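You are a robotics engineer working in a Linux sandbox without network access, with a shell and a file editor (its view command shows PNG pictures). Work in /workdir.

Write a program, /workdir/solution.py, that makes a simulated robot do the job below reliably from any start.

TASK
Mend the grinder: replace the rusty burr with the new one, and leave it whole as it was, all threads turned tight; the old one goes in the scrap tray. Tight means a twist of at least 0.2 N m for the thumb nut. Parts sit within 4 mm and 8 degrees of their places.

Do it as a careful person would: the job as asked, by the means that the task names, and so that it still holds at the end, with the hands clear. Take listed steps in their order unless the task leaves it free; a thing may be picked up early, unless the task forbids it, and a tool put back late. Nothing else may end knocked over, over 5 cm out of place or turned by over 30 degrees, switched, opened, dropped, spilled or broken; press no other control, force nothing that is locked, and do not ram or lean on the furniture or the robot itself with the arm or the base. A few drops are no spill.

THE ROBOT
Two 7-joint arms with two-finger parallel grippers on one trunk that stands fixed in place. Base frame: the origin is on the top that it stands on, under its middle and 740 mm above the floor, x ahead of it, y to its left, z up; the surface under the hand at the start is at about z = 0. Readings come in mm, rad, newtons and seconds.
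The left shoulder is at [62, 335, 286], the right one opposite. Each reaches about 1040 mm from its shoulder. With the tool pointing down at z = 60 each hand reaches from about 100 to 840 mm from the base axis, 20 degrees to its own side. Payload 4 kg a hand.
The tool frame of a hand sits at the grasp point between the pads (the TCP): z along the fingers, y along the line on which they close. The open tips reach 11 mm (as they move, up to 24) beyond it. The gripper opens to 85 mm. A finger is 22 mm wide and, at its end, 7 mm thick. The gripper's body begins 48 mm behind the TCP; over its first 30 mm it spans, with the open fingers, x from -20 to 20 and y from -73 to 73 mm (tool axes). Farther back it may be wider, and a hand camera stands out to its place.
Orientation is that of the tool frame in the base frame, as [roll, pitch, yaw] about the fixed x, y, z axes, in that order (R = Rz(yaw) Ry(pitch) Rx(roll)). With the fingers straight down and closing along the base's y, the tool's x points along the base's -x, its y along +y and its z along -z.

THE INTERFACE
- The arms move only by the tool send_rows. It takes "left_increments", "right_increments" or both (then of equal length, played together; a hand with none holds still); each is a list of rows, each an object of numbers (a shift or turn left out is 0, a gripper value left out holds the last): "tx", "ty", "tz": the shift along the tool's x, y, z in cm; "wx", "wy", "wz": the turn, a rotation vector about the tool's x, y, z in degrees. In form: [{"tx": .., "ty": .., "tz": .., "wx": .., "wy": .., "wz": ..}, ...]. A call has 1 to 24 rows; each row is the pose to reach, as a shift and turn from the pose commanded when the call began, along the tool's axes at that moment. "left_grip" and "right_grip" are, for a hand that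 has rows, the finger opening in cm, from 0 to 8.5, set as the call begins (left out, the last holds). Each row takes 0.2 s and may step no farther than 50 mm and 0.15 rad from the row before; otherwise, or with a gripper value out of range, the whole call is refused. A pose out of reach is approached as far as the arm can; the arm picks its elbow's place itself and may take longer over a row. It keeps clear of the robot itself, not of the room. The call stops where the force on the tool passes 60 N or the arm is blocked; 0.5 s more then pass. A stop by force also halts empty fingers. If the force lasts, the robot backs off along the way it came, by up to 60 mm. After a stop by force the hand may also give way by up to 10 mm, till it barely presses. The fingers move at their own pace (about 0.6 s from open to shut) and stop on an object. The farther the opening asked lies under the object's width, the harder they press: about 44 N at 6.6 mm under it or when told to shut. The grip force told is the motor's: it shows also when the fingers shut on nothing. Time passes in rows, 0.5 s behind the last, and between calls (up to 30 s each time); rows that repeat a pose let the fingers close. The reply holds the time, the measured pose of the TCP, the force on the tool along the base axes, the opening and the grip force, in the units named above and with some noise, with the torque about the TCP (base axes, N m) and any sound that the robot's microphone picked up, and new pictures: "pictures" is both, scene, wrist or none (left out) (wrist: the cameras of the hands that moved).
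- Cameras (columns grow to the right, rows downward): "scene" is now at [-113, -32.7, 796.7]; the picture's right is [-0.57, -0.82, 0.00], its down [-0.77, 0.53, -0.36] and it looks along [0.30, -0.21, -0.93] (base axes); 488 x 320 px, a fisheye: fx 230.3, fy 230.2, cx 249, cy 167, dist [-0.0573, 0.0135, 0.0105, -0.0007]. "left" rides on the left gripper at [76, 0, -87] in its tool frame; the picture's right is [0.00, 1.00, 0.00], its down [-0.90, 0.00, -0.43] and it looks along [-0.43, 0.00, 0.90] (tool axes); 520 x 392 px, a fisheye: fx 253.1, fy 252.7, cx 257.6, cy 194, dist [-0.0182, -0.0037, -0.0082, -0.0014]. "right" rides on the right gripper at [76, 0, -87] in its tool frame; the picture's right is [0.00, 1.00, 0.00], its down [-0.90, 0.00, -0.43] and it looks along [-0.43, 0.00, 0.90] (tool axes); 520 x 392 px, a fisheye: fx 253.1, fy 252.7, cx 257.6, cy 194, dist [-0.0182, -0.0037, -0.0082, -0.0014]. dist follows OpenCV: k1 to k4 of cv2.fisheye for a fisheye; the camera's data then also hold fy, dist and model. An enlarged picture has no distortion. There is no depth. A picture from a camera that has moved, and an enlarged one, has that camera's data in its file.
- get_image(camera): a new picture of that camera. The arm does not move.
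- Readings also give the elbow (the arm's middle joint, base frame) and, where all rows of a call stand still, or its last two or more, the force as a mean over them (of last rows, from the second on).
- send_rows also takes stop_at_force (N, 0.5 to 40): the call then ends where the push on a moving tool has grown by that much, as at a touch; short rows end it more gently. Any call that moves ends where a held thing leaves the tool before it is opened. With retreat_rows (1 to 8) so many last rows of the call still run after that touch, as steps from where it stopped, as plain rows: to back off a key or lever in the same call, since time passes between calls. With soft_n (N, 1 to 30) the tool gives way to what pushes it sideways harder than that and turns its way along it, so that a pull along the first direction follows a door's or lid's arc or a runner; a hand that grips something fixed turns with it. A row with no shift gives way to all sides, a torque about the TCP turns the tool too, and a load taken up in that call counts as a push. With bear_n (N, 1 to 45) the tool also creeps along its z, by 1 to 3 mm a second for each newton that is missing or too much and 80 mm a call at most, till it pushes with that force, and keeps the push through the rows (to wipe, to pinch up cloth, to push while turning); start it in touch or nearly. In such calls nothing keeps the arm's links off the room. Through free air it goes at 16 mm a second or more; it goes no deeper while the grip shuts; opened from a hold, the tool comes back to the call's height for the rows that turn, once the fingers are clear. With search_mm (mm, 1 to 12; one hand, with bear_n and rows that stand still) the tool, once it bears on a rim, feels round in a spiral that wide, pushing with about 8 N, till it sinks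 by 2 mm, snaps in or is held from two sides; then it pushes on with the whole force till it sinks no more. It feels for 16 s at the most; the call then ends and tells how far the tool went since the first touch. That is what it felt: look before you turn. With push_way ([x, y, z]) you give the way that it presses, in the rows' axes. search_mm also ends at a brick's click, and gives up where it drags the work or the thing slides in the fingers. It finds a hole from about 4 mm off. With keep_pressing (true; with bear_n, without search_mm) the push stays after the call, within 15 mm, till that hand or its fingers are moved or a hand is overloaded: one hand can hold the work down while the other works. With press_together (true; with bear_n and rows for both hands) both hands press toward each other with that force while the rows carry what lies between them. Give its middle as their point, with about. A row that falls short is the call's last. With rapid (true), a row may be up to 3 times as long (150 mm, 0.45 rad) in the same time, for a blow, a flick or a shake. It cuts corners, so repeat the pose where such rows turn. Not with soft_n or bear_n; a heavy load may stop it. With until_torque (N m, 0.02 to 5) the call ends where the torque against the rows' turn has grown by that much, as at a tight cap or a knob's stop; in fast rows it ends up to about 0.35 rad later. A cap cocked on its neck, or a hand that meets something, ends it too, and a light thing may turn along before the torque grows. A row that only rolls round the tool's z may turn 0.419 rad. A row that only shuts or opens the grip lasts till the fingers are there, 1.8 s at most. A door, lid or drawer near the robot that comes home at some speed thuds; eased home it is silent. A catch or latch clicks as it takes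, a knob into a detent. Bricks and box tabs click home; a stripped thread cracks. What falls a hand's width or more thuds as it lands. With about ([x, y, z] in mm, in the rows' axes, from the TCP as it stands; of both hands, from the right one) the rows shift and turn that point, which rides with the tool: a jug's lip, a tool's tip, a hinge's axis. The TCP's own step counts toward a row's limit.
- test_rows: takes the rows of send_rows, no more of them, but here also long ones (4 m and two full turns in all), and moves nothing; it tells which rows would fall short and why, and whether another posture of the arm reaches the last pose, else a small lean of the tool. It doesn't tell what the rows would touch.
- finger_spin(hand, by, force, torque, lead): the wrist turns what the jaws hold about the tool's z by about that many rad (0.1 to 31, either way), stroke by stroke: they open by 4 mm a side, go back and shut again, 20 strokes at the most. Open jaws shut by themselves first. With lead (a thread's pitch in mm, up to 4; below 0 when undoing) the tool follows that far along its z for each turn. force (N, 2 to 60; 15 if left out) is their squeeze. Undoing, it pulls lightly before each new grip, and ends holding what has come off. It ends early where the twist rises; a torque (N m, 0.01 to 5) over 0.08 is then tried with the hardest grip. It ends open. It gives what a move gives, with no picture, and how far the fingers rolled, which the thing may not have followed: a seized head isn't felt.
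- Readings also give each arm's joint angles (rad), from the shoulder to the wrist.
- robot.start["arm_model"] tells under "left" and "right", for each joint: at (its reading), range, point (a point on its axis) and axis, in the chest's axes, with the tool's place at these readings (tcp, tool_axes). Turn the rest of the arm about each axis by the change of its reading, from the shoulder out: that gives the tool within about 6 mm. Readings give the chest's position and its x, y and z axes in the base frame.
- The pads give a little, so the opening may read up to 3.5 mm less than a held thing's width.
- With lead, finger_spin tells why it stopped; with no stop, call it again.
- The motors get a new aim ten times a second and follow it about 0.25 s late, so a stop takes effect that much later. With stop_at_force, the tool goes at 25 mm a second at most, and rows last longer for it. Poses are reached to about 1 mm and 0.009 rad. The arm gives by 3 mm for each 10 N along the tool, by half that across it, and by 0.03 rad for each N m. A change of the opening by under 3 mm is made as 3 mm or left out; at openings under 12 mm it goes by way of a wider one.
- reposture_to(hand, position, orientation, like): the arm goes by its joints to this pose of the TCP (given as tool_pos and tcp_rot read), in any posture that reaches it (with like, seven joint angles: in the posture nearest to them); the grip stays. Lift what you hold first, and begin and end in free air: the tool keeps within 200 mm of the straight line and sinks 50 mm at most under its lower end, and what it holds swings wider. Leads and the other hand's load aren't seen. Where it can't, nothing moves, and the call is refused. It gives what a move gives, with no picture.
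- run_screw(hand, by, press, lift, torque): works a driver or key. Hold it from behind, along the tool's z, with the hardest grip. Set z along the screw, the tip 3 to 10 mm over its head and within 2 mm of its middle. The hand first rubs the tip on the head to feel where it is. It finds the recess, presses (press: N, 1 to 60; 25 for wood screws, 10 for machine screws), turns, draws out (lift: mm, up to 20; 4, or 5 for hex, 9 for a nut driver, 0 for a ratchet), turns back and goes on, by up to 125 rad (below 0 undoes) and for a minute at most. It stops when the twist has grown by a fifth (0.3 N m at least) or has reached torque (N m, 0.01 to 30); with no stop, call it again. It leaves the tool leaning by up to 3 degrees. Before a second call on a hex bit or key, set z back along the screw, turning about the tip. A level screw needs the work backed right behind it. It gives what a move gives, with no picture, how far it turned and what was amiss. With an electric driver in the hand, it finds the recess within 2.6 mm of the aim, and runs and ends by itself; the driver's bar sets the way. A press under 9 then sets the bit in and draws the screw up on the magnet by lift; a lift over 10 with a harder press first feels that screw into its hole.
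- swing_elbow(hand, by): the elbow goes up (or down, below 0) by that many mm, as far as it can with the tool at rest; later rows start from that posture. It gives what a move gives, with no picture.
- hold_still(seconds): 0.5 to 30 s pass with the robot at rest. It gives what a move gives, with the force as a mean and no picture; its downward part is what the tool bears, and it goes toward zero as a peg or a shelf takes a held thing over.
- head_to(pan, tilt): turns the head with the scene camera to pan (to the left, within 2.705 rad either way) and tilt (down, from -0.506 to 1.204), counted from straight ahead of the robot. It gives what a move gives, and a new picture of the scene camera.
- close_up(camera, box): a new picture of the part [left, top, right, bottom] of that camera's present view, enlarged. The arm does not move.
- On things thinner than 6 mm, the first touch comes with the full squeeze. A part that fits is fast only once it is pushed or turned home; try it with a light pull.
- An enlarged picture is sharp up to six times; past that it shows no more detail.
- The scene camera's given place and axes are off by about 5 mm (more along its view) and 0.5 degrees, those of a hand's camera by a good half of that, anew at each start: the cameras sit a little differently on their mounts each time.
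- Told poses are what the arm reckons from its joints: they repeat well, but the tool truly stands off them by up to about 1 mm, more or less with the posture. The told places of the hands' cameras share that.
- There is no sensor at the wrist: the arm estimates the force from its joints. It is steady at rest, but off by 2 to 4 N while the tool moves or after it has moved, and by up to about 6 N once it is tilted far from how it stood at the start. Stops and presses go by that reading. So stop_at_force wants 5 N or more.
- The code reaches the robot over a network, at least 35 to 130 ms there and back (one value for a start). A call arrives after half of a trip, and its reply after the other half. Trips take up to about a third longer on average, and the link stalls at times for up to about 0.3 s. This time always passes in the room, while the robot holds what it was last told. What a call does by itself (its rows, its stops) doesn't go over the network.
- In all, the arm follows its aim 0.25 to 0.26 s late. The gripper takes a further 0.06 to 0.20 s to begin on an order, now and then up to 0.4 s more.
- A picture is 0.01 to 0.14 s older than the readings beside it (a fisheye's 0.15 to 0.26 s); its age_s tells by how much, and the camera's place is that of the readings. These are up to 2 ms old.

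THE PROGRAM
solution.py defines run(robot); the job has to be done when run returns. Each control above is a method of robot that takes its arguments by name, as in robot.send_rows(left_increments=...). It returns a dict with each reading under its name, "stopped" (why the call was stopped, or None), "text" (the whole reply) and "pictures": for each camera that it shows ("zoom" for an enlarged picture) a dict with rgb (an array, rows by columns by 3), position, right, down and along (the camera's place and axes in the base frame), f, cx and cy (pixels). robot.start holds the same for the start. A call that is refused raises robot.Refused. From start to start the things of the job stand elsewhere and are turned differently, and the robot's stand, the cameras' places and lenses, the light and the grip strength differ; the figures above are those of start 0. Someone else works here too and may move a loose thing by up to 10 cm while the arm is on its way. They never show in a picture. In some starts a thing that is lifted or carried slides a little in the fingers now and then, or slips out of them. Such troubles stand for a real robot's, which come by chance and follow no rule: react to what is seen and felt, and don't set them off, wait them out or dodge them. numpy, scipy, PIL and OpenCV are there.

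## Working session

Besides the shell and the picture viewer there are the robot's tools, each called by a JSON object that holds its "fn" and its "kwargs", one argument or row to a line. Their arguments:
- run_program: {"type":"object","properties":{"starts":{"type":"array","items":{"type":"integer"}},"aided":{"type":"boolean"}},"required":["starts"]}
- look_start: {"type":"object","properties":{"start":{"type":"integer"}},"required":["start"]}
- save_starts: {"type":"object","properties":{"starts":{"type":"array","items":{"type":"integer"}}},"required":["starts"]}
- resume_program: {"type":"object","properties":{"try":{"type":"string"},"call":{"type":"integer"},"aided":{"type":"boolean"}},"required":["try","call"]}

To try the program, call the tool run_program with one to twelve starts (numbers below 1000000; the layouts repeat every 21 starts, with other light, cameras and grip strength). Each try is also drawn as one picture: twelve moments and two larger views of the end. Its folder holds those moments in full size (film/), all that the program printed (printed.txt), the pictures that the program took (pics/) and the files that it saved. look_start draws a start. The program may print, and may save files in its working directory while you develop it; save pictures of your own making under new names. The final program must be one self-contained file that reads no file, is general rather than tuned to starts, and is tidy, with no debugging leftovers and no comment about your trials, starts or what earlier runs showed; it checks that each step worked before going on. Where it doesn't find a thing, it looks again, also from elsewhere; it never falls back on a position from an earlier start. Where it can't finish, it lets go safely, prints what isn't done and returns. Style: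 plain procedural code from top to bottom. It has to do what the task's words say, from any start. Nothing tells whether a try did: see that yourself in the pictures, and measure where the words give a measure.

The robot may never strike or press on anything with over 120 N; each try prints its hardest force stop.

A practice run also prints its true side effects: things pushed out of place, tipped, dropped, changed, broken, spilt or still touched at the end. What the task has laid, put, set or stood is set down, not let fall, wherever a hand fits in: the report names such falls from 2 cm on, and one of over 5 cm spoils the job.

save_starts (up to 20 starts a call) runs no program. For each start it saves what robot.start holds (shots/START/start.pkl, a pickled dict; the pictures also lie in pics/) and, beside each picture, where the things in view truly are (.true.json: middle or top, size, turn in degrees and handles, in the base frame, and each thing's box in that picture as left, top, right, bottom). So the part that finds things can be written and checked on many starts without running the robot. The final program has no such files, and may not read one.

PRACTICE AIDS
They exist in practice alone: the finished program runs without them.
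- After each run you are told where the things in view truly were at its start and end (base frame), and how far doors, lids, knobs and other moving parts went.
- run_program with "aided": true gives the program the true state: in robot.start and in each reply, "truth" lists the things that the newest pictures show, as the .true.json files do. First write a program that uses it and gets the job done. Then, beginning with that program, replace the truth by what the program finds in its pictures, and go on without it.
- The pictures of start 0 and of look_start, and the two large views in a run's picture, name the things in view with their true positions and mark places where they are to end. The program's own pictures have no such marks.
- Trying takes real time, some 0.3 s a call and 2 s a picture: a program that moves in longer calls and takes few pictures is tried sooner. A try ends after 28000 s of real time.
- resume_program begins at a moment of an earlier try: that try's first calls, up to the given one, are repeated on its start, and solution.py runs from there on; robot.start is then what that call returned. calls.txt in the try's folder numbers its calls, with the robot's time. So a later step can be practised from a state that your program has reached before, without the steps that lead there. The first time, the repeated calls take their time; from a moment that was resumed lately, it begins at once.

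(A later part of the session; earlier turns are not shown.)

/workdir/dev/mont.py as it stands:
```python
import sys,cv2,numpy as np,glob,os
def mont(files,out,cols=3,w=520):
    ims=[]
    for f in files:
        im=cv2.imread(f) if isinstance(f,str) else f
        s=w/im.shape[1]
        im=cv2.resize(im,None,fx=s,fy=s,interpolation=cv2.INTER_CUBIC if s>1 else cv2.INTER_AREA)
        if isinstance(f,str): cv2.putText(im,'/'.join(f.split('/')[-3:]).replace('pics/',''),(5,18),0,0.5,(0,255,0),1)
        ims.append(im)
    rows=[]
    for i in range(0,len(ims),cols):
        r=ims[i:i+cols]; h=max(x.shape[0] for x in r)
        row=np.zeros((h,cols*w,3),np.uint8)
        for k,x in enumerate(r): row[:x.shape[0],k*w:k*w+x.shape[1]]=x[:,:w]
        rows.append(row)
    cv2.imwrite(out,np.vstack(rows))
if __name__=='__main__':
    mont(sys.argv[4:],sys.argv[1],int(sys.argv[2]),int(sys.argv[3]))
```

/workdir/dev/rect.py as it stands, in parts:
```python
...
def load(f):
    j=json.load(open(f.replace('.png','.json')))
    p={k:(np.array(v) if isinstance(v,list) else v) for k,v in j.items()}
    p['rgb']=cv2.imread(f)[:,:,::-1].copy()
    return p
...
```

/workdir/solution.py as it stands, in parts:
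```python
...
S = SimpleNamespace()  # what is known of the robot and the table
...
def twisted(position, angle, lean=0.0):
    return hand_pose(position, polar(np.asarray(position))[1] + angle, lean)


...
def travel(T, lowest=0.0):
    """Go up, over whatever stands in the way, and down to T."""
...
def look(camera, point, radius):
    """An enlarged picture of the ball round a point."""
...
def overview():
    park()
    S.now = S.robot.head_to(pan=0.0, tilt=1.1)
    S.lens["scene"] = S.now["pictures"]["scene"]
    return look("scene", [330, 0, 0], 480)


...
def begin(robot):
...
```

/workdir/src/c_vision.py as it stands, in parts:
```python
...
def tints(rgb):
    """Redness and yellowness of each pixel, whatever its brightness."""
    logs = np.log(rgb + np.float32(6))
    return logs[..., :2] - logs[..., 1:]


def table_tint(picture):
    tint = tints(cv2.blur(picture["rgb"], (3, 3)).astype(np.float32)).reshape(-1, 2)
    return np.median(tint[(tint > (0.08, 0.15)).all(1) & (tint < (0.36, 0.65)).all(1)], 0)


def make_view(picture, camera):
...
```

View /tmp/a.png

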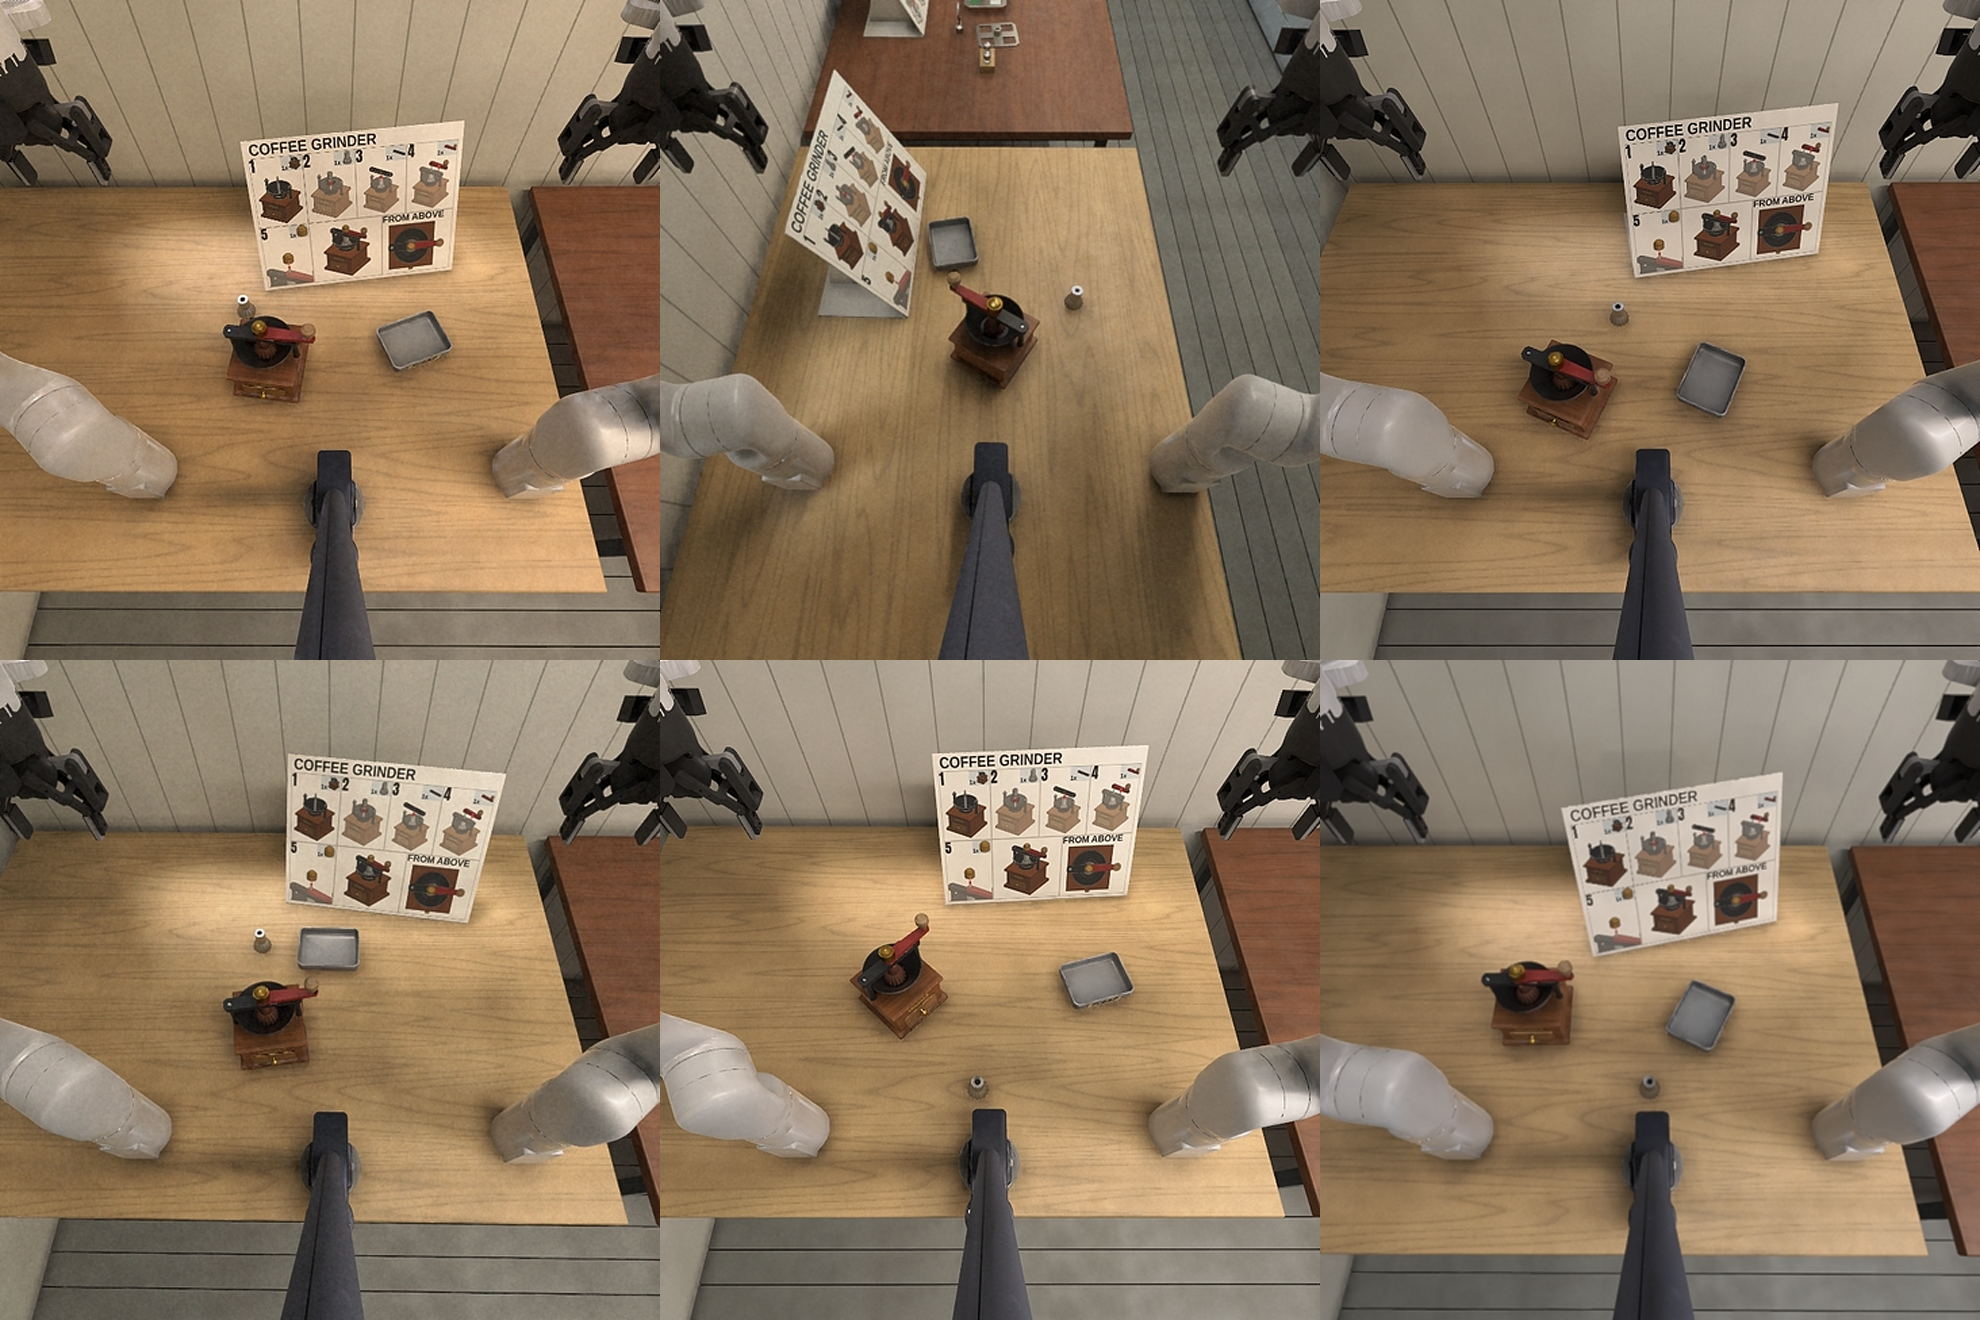

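```bash
cd /workdir && cat > dev/x_collect.py <<'EOF'

import pickle
def run(robot):
    raw=[]
    class R:
        start=robot.start; Refused=robot.Refused
        def __getattr__(s,k):
            def f(**kw):
                r=getattr(robot,k)(**kw)
                if k=='close_up': raw.append(dict(camera=kw['camera'],pic=r['pictures']['zoom'],now={a:b for a,b in S.now.items() if a not in('pictures',)},truth=r.get('truth')))
                return r
            return f
    begin(R())
    overview()
    for place,tw in (((250,200),0),((400,-50),60)):
        travel(twisted([*place,340],tw))
        look('left',[*place,0],400)
    pickle.dump(dict(raw=raw,tint=S.table_tint),open('views.pkl','wb'))
EOF
cat src/[a-y]_*.py dev/x_collect.py > solution.py
```

```text
(no output)
```

{"fn": "run_program", "kwargs": {
  "starts": [21,22,23,24,25,26,27,28,29,30,31,32],
  "aided": true
}}

```text
start 21: the program ran to its end; ended at 22 s after 11 calls; force stops 0; side effects: none; picture: runs/018_start21/film.png
truly, at the start (base frame, mm): coffee grinder middle [257.0, 125.0, 88.0], turned -97.0 degrees; new burr middle [398.0, 189.0, 24.0], turned 90.0 degrees; bridge bar middle [260.0, 124.0, 148.0], turned -97.0 degrees; grinder crank middle [255.0, 83.0, 174.0], turned -97.0 degrees; thumb nut middle [260.0, 124.0, 173.0], turned -97.0 degrees; rusty burr middle [260.0, 124.0, 118.0], turned -97.0 degrees; scrap top [319.0, -162.0, 4.0], turned -68.0 degrees; leaflet middle [572.0, -44.0, 133.0], turned -82.0 degrees; scrap tray middle [319.0, -162.0, 13.0], turned -68.0 degrees
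truly, at the end (base frame, mm): coffee grinder middle [257.0, 125.0, 88.0], turned -97.0 degrees; new burr middle [398.0, 189.0, 24.0], turned 90.0 degrees; bridge bar middle [260.0, 124.0, 148.0], turned -97.0 degrees; grinder crank middle [255.0, 83.0, 174.0], turned -97.0 degrees; thumb nut middle [260.0, 124.0, 173.0], turned -97.0 degrees; rusty burr middle [260.0, 124.0, 118.0], turned -97.0 degrees; scrap top [319.0, -162.0, 4.0], turned -68.0 degrees; leaflet middle [572.0, -44.0, 133.0], turned -82.0 degrees; scrap tray middle [319.0, -162.0, 13.0], turned -68.0 degrees

start 22: the program ran to its end; ended at 22 s after 11 calls; force stops 0; side effects: none; picture: runs/018_start22/film.png
truly, at the start (base frame, mm): coffee grinder middle [293.0, -6.0, 88.0], turned 57.0 degrees; new burr middle [404.0, -175.0, 24.0], turned 126.0 degrees; bridge bar middle [290.0, -5.0, 148.0], turned 57.0 degrees; grinder crank middle [313.0, 31.0, 174.0], turned 57.0 degrees; thumb nut middle [290.0, -5.0, 173.0], turned 57.0 degrees; rusty burr middle [290.0, -5.0, 118.0], turned 57.0 degrees; scrap top [552.0, 92.0, 4.0], turned 11.0 degrees; leaflet middle [575.0, 270.0, 133.0], turned -1.0 degrees; scrap tray middle [552.0, 92.0, 13.0], turned 11.0 degrees
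truly, at the end (base frame, mm): coffee grinder middle [293.0, -6.0, 88.0], turned 57.0 degrees; new burr middle [404.0, -175.0, 24.0], turned 126.0 degrees; bridge bar middle [290.0, -5.0, 148.0], turned 57.0 degrees; grinder crank middle [313.0, 31.0, 174.0], turned 57.0 degrees; thumb nut middle [290.0, -5.0, 173.0], turned 57.0 degrees; rusty burr middle [290.0, -5.0, 118.0], turned 57.0 degrees; scrap top [552.0, 92.0, 4.0], turned 11.0 degrees; scrap tray middle [552.0, 92.0, 13.0], turned 11.0 degrees; leaflet middle [575.0, 270.0, 133.0], turned -1.0 degrees

start 23: the program ran to its end; ended at 22 s after 11 calls; force stops 0; side effects: none; picture: runs/018_start23/film.png
truly, at the start (base frame, mm): coffee grinder middle [201.0, 109.0, 88.0], turned -85.0 degrees; new burr middle [356.0, 65.0, 24.0], turned 107.0 degrees; bridge bar middle [204.0, 109.0, 148.0], turned -85.0 degrees; grinder crank middle [208.0, 67.0, 174.0], turned -85.0 degrees; thumb nut middle [204.0, 109.0, 173.0], turned -85.0 degrees; rusty burr middle [204.0, 109.0, 118.0], turned -85.0 degrees; scrap top [352.0, -128.0, 4.0], turned -176.0 degrees; scrap tray middle [352.0, -128.0, 13.0], turned -176.0 degrees; leaflet middle [623.0, 19.0, 133.0], turned -80.0 degrees
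truly, at the end (base frame, mm): coffee grinder middle [201.0, 109.0, 88.0], turned -85.0 degrees; new burr middle [356.0, 65.0, 24.0], turned 107.0 degrees; bridge bar middle [204.0, 109.0, 148.0], turned -85.0 degrees; grinder crank middle [208.0, 67.0, 174.0], turned -85.0 degrees; thumb nut middle [204.0, 109.0, 173.0], turned -85.0 degrees; rusty burr middle [204.0, 109.0, 118.0], turned -85.0 degrees; scrap top [352.0, -128.0, 4.0], turned -176.0 degrees; leaflet middle [623.0, 19.0, 133.0], turned -80.0 degrees; scrap tray middle [352.0, -128.0, 13.0], turned -176.0 degrees

start 24: the program ran to its end; ended at 23 s after 11 calls; force stops 0; side effects: none; picture: runs/018_start24/film.png
truly, at the start (base frame, mm): coffee grinder middle [195.0, 154.0, 88.0], turned -113.0 degrees; new burr middle [373.0, 70.0, 24.0], turned -101.0 degrees; bridge bar middle [198.0, 153.0, 148.0], turned -113.0 degrees; grinder crank middle [181.0, 114.0, 174.0], turned -113.0 degrees; thumb nut middle [198.0, 153.0, 173.0], turned -113.0 degrees; rusty burr middle [198.0, 153.0, 118.0], turned -113.0 degrees; scrap top [230.0, -113.0, 4.0], turned 155.0 degrees; leaflet middle [602.0, -153.0, 133.0], turned -81.0 degrees; scrap tray middle [230.0, -113.0, 13.0], turned 155.0 degrees
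truly, at the end (base frame, mm): coffee grinder middle [195.0, 154.0, 88.0], turned -113.0 degrees; new burr middle [373.0, 70.0, 24.0], turned -101.0 degrees; bridge bar middle [198.0, 153.0, 148.0], turned -113.0 degrees; grinder crank middle [181.0, 114.0, 174.0], turned -113.0 degrees; thumb nut middle [198.0, 153.0, 173.0], turned -113.0 degrees; rusty burr middle [198.0, 153.0, 118.0], turned -113.0 degrees; scrap top [230.0, -113.0, 4.0], turned 155.0 degrees; leaflet middle [602.0, -153.0, 133.0], turned -81.0 degrees; scrap tray middle [230.0, -113.0, 13.0], turned 155.0 degrees

start 25: the program ran to its end; ended at 23 s after 11 calls; force stops 0; side effects: none; picture: runs/018_start25/film.png
truly, at the start (base frame, mm): coffee grinder middle [245.0, 115.0, 88.0], turned -81.0 degrees; new burr middle [464.0, 155.0, 24.0], turned -59.0 degrees; bridge bar middle [248.0, 116.0, 148.0], turned -81.0 degrees; grinder crank middle [255.0, 74.0, 174.0], turned -81.0 degrees; thumb nut middle [248.0, 116.0, 173.0], turned -81.0 degrees; rusty burr middle [248.0, 116.0, 118.0], turned -81.0 degrees; scrap top [448.0, 9.0, 4.0], turned 89.0 degrees; scrap tray middle [448.0, 9.0, 13.0], turned 89.0 degrees; leaflet middle [652.0, -109.0, 133.0], turned -98.0 degrees
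truly, at the end (base frame, mm): coffee grinder middle [245.0, 115.0, 88.0], turned -81.0 degrees; new burr middle [464.0, 155.0, 24.0], turned -59.0 degrees; bridge bar middle [248.0, 116.0, 148.0], turned -81.0 degrees; grinder crank middle [255.0, 74.0, 174.0], turned -81.0 degrees; thumb nut middle [248.0, 116.0, 173.0], turned -81.0 degrees; rusty burr middle [248.0, 116.0, 118.0], turned -81.0 degrees; scrap top [448.0, 9.0, 4.0], turned 89.0 degrees; scrap tray middle [448.0, 9.0, 13.0], turned 89.0 degrees; leaflet middle [652.0, -109.0, 133.0], turned -98.0 degrees

start 26: the program ran to its end; ended at 22 s after 11 calls; force stops 0; side effects: none; picture: runs/018_start26/film.png
truly, at the start (base frame, mm): coffee grinder middle [320.0, 172.0, 88.0], turned -43.0 degrees; new burr middle [134.0, 21.0, 24.0], turned -26.0 degrees; bridge bar middle [322.0, 175.0, 148.0], turned -43.0 degrees; grinder crank middle [353.0, 146.0, 174.0], turned -43.0 degrees; thumb nut middle [322.0, 175.0, 173.0], turned -43.0 degrees; rusty burr middle [322.0, 175.0, 118.0], turned -43.0 degrees; scrap top [360.0, -219.0, 4.0], turned -74.0 degrees; scrap tray middle [360.0, -219.0, 13.0], turned -74.0 degrees; leaflet middle [674.0, -103.0, 133.0], turned -86.0 degrees
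truly, at the end (base frame, mm): coffee grinder middle [320.0, 172.0, 88.0], turned -43.0 degrees; new burr middle [134.0, 21.0, 24.0], turned -26.0 degrees; bridge bar middle [322.0, 175.0, 148.0], turned -43.0 degrees; grinder crank middle [353.0, 146.0, 174.0], turned -43.0 degrees; thumb nut middle [322.0, 175.0, 173.0], turned -43.0 degrees; rusty burr middle [322.0, 175.0, 118.0], turned -43.0 degrees; scrap top [360.0, -219.0, 4.0], turned -74.0 degrees; leaflet middle [674.0, -103.0, 133.0], turned -86.0 degrees; scrap tray middle [360.0, -219.0, 13.0], turned -74.0 degrees

start 27: the program ran to its end; ended at 22 s after 11 calls; force stops 0; side effects: none; picture: runs/018_start27/film.png
truly, at the start (base frame, mm): coffee grinder middle [425.0, 228.0, 88.0], turned -106.0 degrees; new burr middle [212.0, 50.0, 24.0], turned -119.0 degrees; bridge bar middle [428.0, 227.0, 148.0], turned -106.0 degrees; grinder crank middle [417.0, 186.0, 174.0], turned -106.0 degrees; thumb nut middle [428.0, 227.0, 173.0], turned -106.0 degrees; rusty burr middle [428.0, 227.0, 118.0], turned -106.0 degrees; scrap top [273.0, -202.0, 4.0], turned -67.0 degrees; scrap tray middle [273.0, -202.0, 13.0], turned -67.0 degrees; leaflet middle [674.0, -112.0, 133.0], turned -91.0 degrees
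truly, at the end (base frame, mm): coffee grinder middle [425.0, 228.0, 88.0], turned -106.0 degrees; new burr middle [212.0, 50.0, 24.0], turned -119.0 degrees; bridge bar middle [428.0, 227.0, 148.0], turned -106.0 degrees; grinder crank middle [417.0, 186.0, 174.0], turned -106.0 degrees; thumb nut middle [428.0, 227.0, 173.0], turned -106.0 degrees; rusty burr middle [428.0, 227.0, 118.0], turned -106.0 degrees; scrap top [273.0, -202.0, 4.0], turned -67.0 degrees; leaflet middle [674.0, -112.0, 133.0], turned -91.0 degrees; scrap tray middle [273.0, -202.0, 13.0], turned -67.0 degrees

start 28: the program ran to its end; ended at 22 s after 11 calls; force stops 0; side effects: none; picture: runs/018_start28/film.png
truly, at the start (base frame, mm): coffee grinder middle [287.0, 228.0, 88.0], turned -89.0 degrees; new burr middle [140.0, 5.0, 24.0], turned -40.0 degrees; bridge bar middle [291.0, 228.0, 148.0], turned -89.0 degrees; grinder crank middle [292.0, 186.0, 174.0], turned -89.0 degrees; thumb nut middle [291.0, 228.0, 173.0], turned -89.0 degrees; rusty burr middle [291.0, 228.0, 118.0], turned -89.0 degrees; scrap top [286.0, -97.0, 4.0], turned -27.0 degrees; leaflet middle [573.0, -54.0, 133.0], turned -76.0 degrees; scrap tray middle [286.0, -97.0, 13.0], turned -27.0 degrees
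truly, at the end (base frame, mm): coffee grinder middle [287.0, 228.0, 88.0], turned -89.0 degrees; new burr middle [140.0, 5.0, 24.0], turned -40.0 degrees; bridge bar middle [291.0, 228.0, 148.0], turned -89.0 degrees; grinder crank middle [292.0, 186.0, 174.0], turned -89.0 degrees; thumb nut middle [291.0, 228.0, 173.0], turned -89.0 degrees; rusty burr middle [291.0, 228.0, 118.0], turned -89.0 degrees; scrap top [286.0, -97.0, 4.0], turned -27.0 degrees; leaflet middle [573.0, -54.0, 133.0], turned -76.0 degrees; scrap tray middle [286.0, -97.0, 13.0], turned -27.0 degrees

start 29: the program ran to its end; ended at 21 s after 11 calls; force stops 0; side effects: none; picture: runs/018_start29/film.png
truly, at the start (base frame, mm): coffee grinder middle [305.0, 162.0, 88.0], turned -77.0 degrees; new burr middle [286.0, -31.0, 24.0], turned -17.0 degrees; bridge bar middle [308.0, 163.0, 148.0], turned -77.0 degrees; grinder crank middle [318.0, 122.0, 174.0], turned -77.0 degrees; thumb nut middle [308.0, 163.0, 173.0], turned -77.0 degrees; rusty burr middle [308.0, 163.0, 118.0], turned -77.0 degrees; scrap top [285.0, -158.0, 4.0], turned 99.0 degrees; leaflet middle [598.0, -159.0, 133.0], turned -86.0 degrees
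truly, at the end (base frame, mm): coffee grinder middle [305.0, 162.0, 88.0], turned -77.0 degrees; new burr middle [286.0, -31.0, 24.0], turned -17.0 degrees; bridge bar middle [308.0, 163.0, 148.0], turned -77.0 degrees; grinder crank middle [318.0, 122.0, 174.0], turned -77.0 degrees; thumb nut middle [308.0, 163.0, 173.0], turned -77.0 degrees; rusty burr middle [308.0, 163.0, 118.0], turned -77.0 degrees; scrap top [285.0, -158.0, 4.0], turned 99.0 degrees; leaflet middle [598.0, -159.0, 133.0], turned -86.0 degrees; scrap tray middle [285.0, -158.0, 13.0], turned 99.0 degrees

start 30: the program ran to its end; ended at 23 s after 11 calls; force stops 0; side effects: none; picture: runs/018_start30/film.png
truly, at the start (base frame, mm): coffee grinder middle [279.0, 253.0, 88.0], turned -35.0 degrees; new burr middle [88.0, 229.0, 24.0], turned -10.0 degrees; bridge bar middle [281.0, 255.0, 148.0], turned -35.0 degrees; grinder crank middle [315.0, 231.0, 174.0], turned -35.0 degrees; thumb nut middle [281.0, 255.0, 173.0], turned -35.0 degrees; rusty burr middle [281.0, 255.0, 118.0], turned -35.0 degrees; scrap top [163.0, -21.0, 4.0], turned -135.0 degrees; leaflet middle [431.0, -74.0, 133.0], turned -95.0 degrees; scrap tray middle [163.0, -21.0, 13.0], turned -135.0 degrees
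truly, at the end (base frame, mm): coffee grinder middle [279.0, 253.0, 88.0], turned -35.0 degrees; new burr middle [88.0, 229.0, 24.0], turned -10.0 degrees; bridge bar middle [281.0, 255.0, 148.0], turned -35.0 degrees; grinder crank middle [315.0, 231.0, 174.0], turned -35.0 degrees; thumb nut middle [281.0, 255.0, 173.0], turned -35.0 degrees; rusty burr middle [281.0, 255.0, 118.0], turned -35.0 degrees; scrap top [163.0, -21.0, 4.0], turned -135.0 degrees; leaflet middle [431.0, -74.0, 133.0], turned -95.0 degrees; scrap tray middle [163.0, -21.0, 13.0], turned -135.0 degrees

start 31: the program ran to its end; ended at 22 s after 11 calls; force stops 0; side effects: none; picture: runs/018_start31/film.png
truly, at the start (base frame, mm): coffee grinder middle [302.0, 198.0, 88.0], turned -82.0 degrees; new burr middle [158.0, 64.0, 24.0], turned -76.0 degrees; bridge bar middle [305.0, 199.0, 148.0], turned -82.0 degrees; grinder crank middle [311.0, 157.0, 174.0], turned -82.0 degrees; thumb nut middle [305.0, 199.0, 173.0], turned -82.0 degrees; rusty burr middle [305.0, 199.0, 118.0], turned -82.0 degrees; scrap top [304.0, -161.0, 4.0], turned -84.0 degrees; leaflet middle [506.0, -1.0, 133.0], turned -89.0 degrees; scrap tray middle [304.0, -161.0, 13.0], turned -84.0 degrees
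truly, at the end (base frame, mm): coffee grinder middle [302.0, 198.0, 88.0], turned -82.0 degrees; new burr middle [158.0, 64.0, 24.0], turned -76.0 degrees; bridge bar middle [305.0, 199.0, 148.0], turned -82.0 degrees; grinder crank middle [311.0, 157.0, 174.0], turned -82.0 degrees; thumb nut middle [305.0, 199.0, 173.0], turned -82.0 degrees; rusty burr middle [305.0, 199.0, 118.0], turned -82.0 degrees; scrap top [304.0, -161.0, 4.0], turned -84.0 degrees; leaflet middle [506.0, -1.0, 133.0], turned -89.0 degrees; scrap tray middle [304.0, -161.0, 13.0], turned -84.0 degrees

start 32: the program ran to its end; ended at 22 s after 11 calls; force stops 0; side effects: none; picture: runs/018_start32/film.png
truly, at the start (base frame, mm): coffee grinder middle [391.0, 142.0, 88.0], turned -95.0 degrees; new burr middle [302.0, -14.0, 24.0], turned 104.0 degrees; bridge bar middle [394.0, 142.0, 148.0], turned -95.0 degrees; grinder crank middle [390.0, 100.0, 174.0], turned -95.0 degrees; thumb nut middle [394.0, 142.0, 173.0], turned -95.0 degrees; rusty burr middle [394.0, 142.0, 118.0], turned -95.0 degrees; scrap top [211.0, 120.0, 4.0], turned -85.0 degrees; leaflet middle [614.0, -48.0, 133.0], turned -82.0 degrees; scrap tray middle [211.0, 120.0, 13.0], turned -85.0 degrees
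truly, at the end (base frame, mm): coffee grinder middle [391.0, 142.0, 88.0], turned -95.0 degrees; new burr middle [302.0, -14.0, 24.0], turned 104.0 degrees; bridge bar middle [394.0, 142.0, 148.0], turned -95.0 degrees; grinder crank middle [390.0, 100.0, 174.0], turned -95.0 degrees; thumb nut middle [394.0, 142.0, 173.0], turned -95.0 degrees; rusty burr middle [394.0, 142.0, 118.0], turned -95.0 degrees; scrap top [211.0, 120.0, 4.0], turned -85.0 degrees; leaflet middle [614.0, -48.0, 133.0], turned -82.0 degrees; scrap tray middle [211.0, 120.0, 13.0], turned -85.0 degrees
```

{"fn": "run_program", "kwargs": {
  "starts": [33,34,35,36,37,38,39,40,41],
  "aided": true
}}

```text
start 33: the program ran to its end; ended at 21 s after 11 calls; force stops 0; side effects: none; picture: runs/019_start33/film.png
truly, at the start (base frame, mm): coffee grinder middle [414.0, 232.0, 88.0], turned -42.0 degrees; new burr middle [297.0, 75.0, 24.0], turned -148.0 degrees; bridge bar middle [416.0, 235.0, 148.0], turned -42.0 degrees; grinder crank middle [447.0, 206.0, 174.0], turned -42.0 degrees; thumb nut middle [416.0, 235.0, 173.0], turned -42.0 degrees; rusty burr middle [416.0, 235.0, 118.0], turned -42.0 degrees; scrap top [183.0, -124.0, 4.0], turned -51.0 degrees; leaflet middle [485.0, -184.0, 133.0], turned -94.0 degrees
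truly, at the end (base frame, mm): coffee grinder middle [414.0, 232.0, 88.0], turned -42.0 degrees; new burr middle [297.0, 75.0, 24.0], turned -148.0 degrees; bridge bar middle [416.0, 235.0, 148.0], turned -42.0 degrees; grinder crank middle [447.0, 206.0, 174.0], turned -42.0 degrees; thumb nut middle [416.0, 235.0, 173.0], turned -42.0 degrees; rusty burr middle [416.0, 235.0, 118.0], turned -42.0 degrees; scrap top [183.0, -124.0, 4.0], turned -51.0 degrees; leaflet middle [485.0, -184.0, 133.0], turned -94.0 degrees; scrap tray middle [183.0, -124.0, 13.0], turned -51.0 degrees

start 34: the program ran to its end; ended at 21 s after 11 calls; force stops 0; side effects: none; picture: runs/019_start34/film.png
truly, at the start (base frame, mm): coffee grinder middle [400.0, 56.0, 88.0], turned -91.0 degrees; new burr middle [280.0, 179.0, 24.0], turned 151.0 degrees; bridge bar middle [404.0, 56.0, 148.0], turned -91.0 degrees; grinder crank middle [403.0, 14.0, 174.0], turned -91.0 degrees; thumb nut middle [404.0, 56.0, 173.0], turned -91.0 degrees; rusty burr middle [404.0, 56.0, 118.0], turned -91.0 degrees; scrap top [211.0, -22.0, 4.0], turned 143.0 degrees; leaflet middle [648.0, -77.0, 133.0], turned -77.0 degrees
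truly, at the end (base frame, mm): coffee grinder middle [400.0, 56.0, 88.0], turned -91.0 degrees; new burr middle [280.0, 179.0, 24.0], turned 151.0 degrees; bridge bar middle [404.0, 56.0, 148.0], turned -91.0 degrees; grinder crank middle [403.0, 14.0, 174.0], turned -91.0 degrees; thumb nut middle [404.0, 56.0, 173.0], turned -91.0 degrees; rusty burr middle [404.0, 56.0, 118.0], turned -91.0 degrees; scrap top [211.0, -22.0, 4.0], turned 143.0 degrees; leaflet middle [648.0, -77.0, 133.0], turned -77.0 degrees; scrap tray middle [211.0, -22.0, 13.0], turned 143.0 degrees

start 35: the program ran to its end; ended at 22 s after 11 calls; force stops 0; side effects: none; picture: runs/019_start35/film.png
truly, at the start (base frame, mm): coffee grinder middle [260.0, 199.0, 88.0], turned -88.0 degrees; new burr middle [291.0, 1.0, 24.0], turned 91.0 degrees; bridge bar middle [263.0, 199.0, 148.0], turned -88.0 degrees; grinder crank middle [264.0, 157.0, 174.0], turned -88.0 degrees; thumb nut middle [263.0, 199.0, 173.0], turned -88.0 degrees; rusty burr middle [263.0, 199.0, 118.0], turned -88.0 degrees; scrap top [215.0, -239.0, 4.0], turned -84.0 degrees; leaflet middle [544.0, -118.0, 133.0], turned -105.0 degrees
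truly, at the end (base frame, mm): coffee grinder middle [260.0, 199.0, 88.0], turned -88.0 degrees; new burr middle [291.0, 1.0, 24.0], turned 91.0 degrees; bridge bar middle [263.0, 199.0, 148.0], turned -88.0 degrees; grinder crank middle [264.0, 157.0, 174.0], turned -88.0 degrees; thumb nut middle [263.0, 199.0, 173.0], turned -88.0 degrees; rusty burr middle [263.0, 199.0, 118.0], turned -88.0 degrees; scrap top [215.0, -239.0, 4.0], turned -84.0 degrees; leaflet middle [544.0, -118.0, 133.0], turned -105.0 degrees; scrap tray middle [215.0, -239.0, 13.0], turned -84.0 degrees

start 36: the program ran to its end; ended at 23 s after 11 calls; force stops 0; side effects: none; picture: runs/019_start36/film.png
truly, at the start (base frame, mm): coffee grinder middle [308.0, 233.0, 88.0], turned -90.0 degrees; new burr middle [285.0, 89.0, 24.0], turned 80.0 degrees; bridge bar middle [312.0, 233.0, 148.0], turned -90.0 degrees; grinder crank middle [311.0, 191.0, 174.0], turned -90.0 degrees; thumb nut middle [312.0, 233.0, 173.0], turned -90.0 degrees; rusty burr middle [312.0, 233.0, 118.0], turned -90.0 degrees; scrap top [267.0, -51.0, 4.0], turned -128.0 degrees; leaflet middle [547.0, -73.0, 133.0], turned -89.0 degrees; scrap tray middle [267.0, -51.0, 13.0], turned -128.0 degrees
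truly, at the end (base frame, mm): coffee grinder middle [308.0, 233.0, 88.0], turned -90.0 degrees; new burr middle [285.0, 89.0, 24.0], turned 80.0 degrees; bridge bar middle [312.0, 233.0, 148.0], turned -90.0 degrees; grinder crank middle [311.0, 191.0, 174.0], turned -90.0 degrees; thumb nut middle [312.0, 233.0, 173.0], turned -90.0 degrees; rusty burr middle [312.0, 233.0, 118.0], turned -90.0 degrees; scrap top [267.0, -51.0, 4.0], turned -128.0 degrees; leaflet middle [547.0, -73.0, 133.0], turned -89.0 degrees; scrap tray middle [267.0, -51.0, 13.0], turned -128.0 degrees

start 37: the program ran to its end; ended at 21 s after 11 calls; force stops 0; side effects: none; picture: runs/019_start37/film.png
truly, at the start (base frame, mm): coffee grinder middle [240.0, -56.0, 88.0], turned -154.0 degrees; new burr middle [367.0, 112.0, 24.0], turned -140.0 degrees; bridge bar middle [241.0, -59.0, 148.0], turned -154.0 degrees; grinder crank middle [203.0, -77.0, 174.0], turned -154.0 degrees; thumb nut middle [241.0, -59.0, 173.0], turned -154.0 degrees; rusty burr middle [241.0, -59.0, 118.0], turned -154.0 degrees; scrap top [209.0, -249.0, 4.0], turned -98.0 degrees; leaflet middle [504.0, -237.0, 133.0], turned -96.0 degrees; scrap tray middle [209.0, -249.0, 13.0], turned -98.0 degrees
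truly, at the end (base frame, mm): coffee grinder middle [240.0, -56.0, 88.0], turned -154.0 degrees; new burr middle [367.0, 112.0, 24.0], turned -140.0 degrees; bridge bar middle [241.0, -59.0, 148.0], turned -154.0 degrees; grinder crank middle [203.0, -77.0, 174.0], turned -154.0 degrees; thumb nut middle [241.0, -59.0, 173.0], turned -154.0 degrees; rusty burr middle [241.0, -59.0, 118.0], turned -154.0 degrees; scrap top [209.0, -249.0, 4.0], turned -98.0 degrees; leaflet middle [504.0, -237.0, 133.0], turned -96.0 degrees; scrap tray middle [209.0, -249.0, 13.0], turned -98.0 degrees

start 38: the program ran to its end; ended at 23 s after 11 calls; force stops 0; side effects: none; picture: runs/019_start38/film.png
truly, at the start (base frame, mm): coffee grinder middle [333.0, 186.0, 88.0], turned -102.0 degrees; new burr middle [227.0, -19.0, 24.0], turned -6.0 degrees; bridge bar middle [337.0, 185.0, 148.0], turned -102.0 degrees; grinder crank middle [328.0, 144.0, 174.0], turned -102.0 degrees; thumb nut middle [337.0, 185.0, 173.0], turned -102.0 degrees; rusty burr middle [337.0, 185.0, 118.0], turned -102.0 degrees; scrap top [405.0, -152.0, 4.0], turned 55.0 degrees; scrap tray middle [405.0, -152.0, 13.0], turned 55.0 degrees; leaflet middle [663.0, -73.0, 133.0], turned -80.0 degrees
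truly, at the end (base frame, mm): coffee grinder middle [333.0, 186.0, 88.0], turned -102.0 degrees; new burr middle [227.0, -19.0, 24.0], turned -6.0 degrees; bridge bar middle [337.0, 185.0, 148.0], turned -102.0 degrees; grinder crank middle [328.0, 144.0, 174.0], turned -102.0 degrees; thumb nut middle [337.0, 185.0, 173.0], turned -102.0 degrees; rusty burr middle [337.0, 185.0, 118.0], turned -102.0 degrees; scrap top [405.0, -152.0, 4.0], turned 55.0 degrees; scrap tray middle [405.0, -152.0, 13.0], turned 55.0 degrees; leaflet middle [663.0, -73.0, 133.0], turned -80.0 degrees

start 39: the program ran to its end; ended at 21 s after 11 calls; force stops 0; side effects: none; picture: runs/019_start39/film.png
truly, at the start (base frame, mm): coffee grinder middle [393.0, 86.0, 88.0], turned -106.0 degrees; new burr middle [124.0, -92.0, 24.0], turned 171.0 degrees; bridge bar middle [397.0, 85.0, 148.0], turned -106.0 degrees; grinder crank middle [385.0, 45.0, 174.0], turned -106.0 degrees; thumb nut middle [397.0, 85.0, 173.0], turned -106.0 degrees; rusty burr middle [397.0, 85.0, 118.0], turned -106.0 degrees; scrap top [404.0, -103.0, 4.0], turned 177.0 degrees; scrap tray middle [404.0, -103.0, 13.0], turned 177.0 degrees
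truly, at the end (base frame, mm): coffee grinder middle [393.0, 86.0, 88.0], turned -106.0 degrees; new burr middle [124.0, -92.0, 24.0], turned 171.0 degrees; bridge bar middle [397.0, 85.0, 148.0], turned -106.0 degrees; grinder crank middle [385.0, 45.0, 174.0], turned -106.0 degrees; thumb nut middle [397.0, 85.0, 173.0], turned -106.0 degrees; rusty burr middle [397.0, 85.0, 118.0], turned -106.0 degrees; scrap top [404.0, -103.0, 4.0], turned 177.0 degrees; scrap tray middle [404.0, -103.0, 13.0], turned 177.0 degrees; leaflet middle [682.0, -91.0, 133.0], turned -95.0 degrees

start 40: the program ran to its end; ended at 23 s after 11 calls; force stops 0; side effects: none; picture: runs/019_start40/film.png
truly, at the start (base frame, mm): coffee grinder middle [363.0, 117.0, 88.0], turned -138.0 degrees; new burr middle [194.0, -154.0, 24.0], turned 94.0 degrees; bridge bar middle [365.0, 114.0, 148.0], turned -138.0 degrees; grinder crank middle [334.0, 86.0, 174.0], turned -138.0 degrees; thumb nut middle [365.0, 114.0, 173.0], turned -138.0 degrees; rusty burr middle [365.0, 114.0, 118.0], turned -138.0 degrees; scrap top [370.0, -128.0, 4.0], turned 78.0 degrees; scrap tray middle [370.0, -128.0, 13.0], turned 78.0 degrees; leaflet middle [605.0, -158.0, 133.0], turned -99.0 degrees
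truly, at the end (base frame, mm): coffee grinder middle [363.0, 117.0, 88.0], turned -138.0 degrees; new burr middle [194.0, -154.0, 24.0], turned 94.0 degrees; bridge bar middle [365.0, 114.0, 148.0], turned -138.0 degrees; grinder crank middle [334.0, 86.0, 174.0], turned -138.0 degrees; thumb nut middle [365.0, 114.0, 173.0], turned -138.0 degrees; rusty burr middle [365.0, 114.0, 118.0], turned -138.0 degrees; scrap top [370.0, -128.0, 4.0], turned 78.0 degrees; leaflet middle [605.0, -158.0, 133.0], turned -99.0 degrees; scrap tray middle [370.0, -128.0, 13.0], turned 78.0 degrees

start 41: the program ran to its end; ended at 22 s after 11 calls; force stops 0; side effects: none; picture: runs/019_start41/film.png
truly, at the start (base frame, mm): coffee grinder middle [359.0, 196.0, 88.0], turned -119.0 degrees; new burr middle [336.0, -127.0, 24.0], turned 54.0 degrees; bridge bar middle [362.0, 194.0, 148.0], turned -119.0 degrees; grinder crank middle [342.0, 158.0, 174.0], turned -119.0 degrees; thumb nut middle [362.0, 194.0, 173.0], turned -119.0 degrees; rusty burr middle [362.0, 194.0, 118.0], turned -119.0 degrees; scrap top [215.0, -204.0, 4.0], turned 1.0 degrees; leaflet middle [647.0, -198.0, 133.0], turned -93.0 degrees; scrap tray middle [215.0, -204.0, 13.0], turned 1.0 degrees
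truly, at the end (base frame, mm): coffee grinder middle [359.0, 196.0, 88.0], turned -119.0 degrees; new burr middle [336.0, -127.0, 24.0], turned 54.0 degrees; bridge bar middle [362.0, 194.0, 148.0], turned -119.0 degrees; grinder crank middle [342.0, 158.0, 174.0], turned -119.0 degrees; thumb nut middle [362.0, 194.0, 173.0], turned -119.0 degrees; rusty burr middle [362.0, 194.0, 118.0], turned -119.0 degrees; scrap top [215.0, -204.0, 4.0], turned 1.0 degrees; leaflet middle [647.0, -198.0, 133.0], turned -93.0 degrees; scrap tray middle [215.0, -204.0, 13.0], turned 1.0 degrees
```

```bash
cd /workdir && cat > dev/seeds.py <<'EOF'
exec(open('/workdir/dev/lab.py').read())
def load_views(s):
    d=pickle.load(open(glob.glob(f'/workdir/runs/01[89]_start{s}/views.pkl')[0],'rb'))
    S.table_tint=d['tint']; S.mount={c:np.eye(4) for c in ('scene','left','right')}; S.hand='left'; S.calibrated=set()
    vs=[];truth={}
    for r in d['raw']:
        S.now=r['now']; v=make_view(r['pic'],r['camera']); v.now=r['now']; vs.append(v)
        truth.update({x['name']:x for x in r['truth']})
    return vs,truth
EOF
python3 - <<'EOF'
exec(open('/workdir/dev/seeds.py').read())
ims=[]
for s in (21,22,28,30,33,39):
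    vs,t=load_views(s)
    for v in vs[:2]:
        red, yellow = (tints(v.image) - S.table_tint[v.camera]).transpose(2, 0, 1)
        light=np.log(v.image[...,1]+6)
        g=np.hypot(cv2.Sobel(light,-1,1,0),cv2.Sobel(light,-1,0,1))/8
        ims.append(np.clip(v.image[...,::-1],0,255).astype(np.uint8))
        ims.append(np.clip(np.dstack([g*2500,abs(yellow)*1000,abs(red)*1500]),0,255).astype(np.uint8))
mont(ims,'/tmp/a.png',8,250)
EOF
```

```text
(no output)
```

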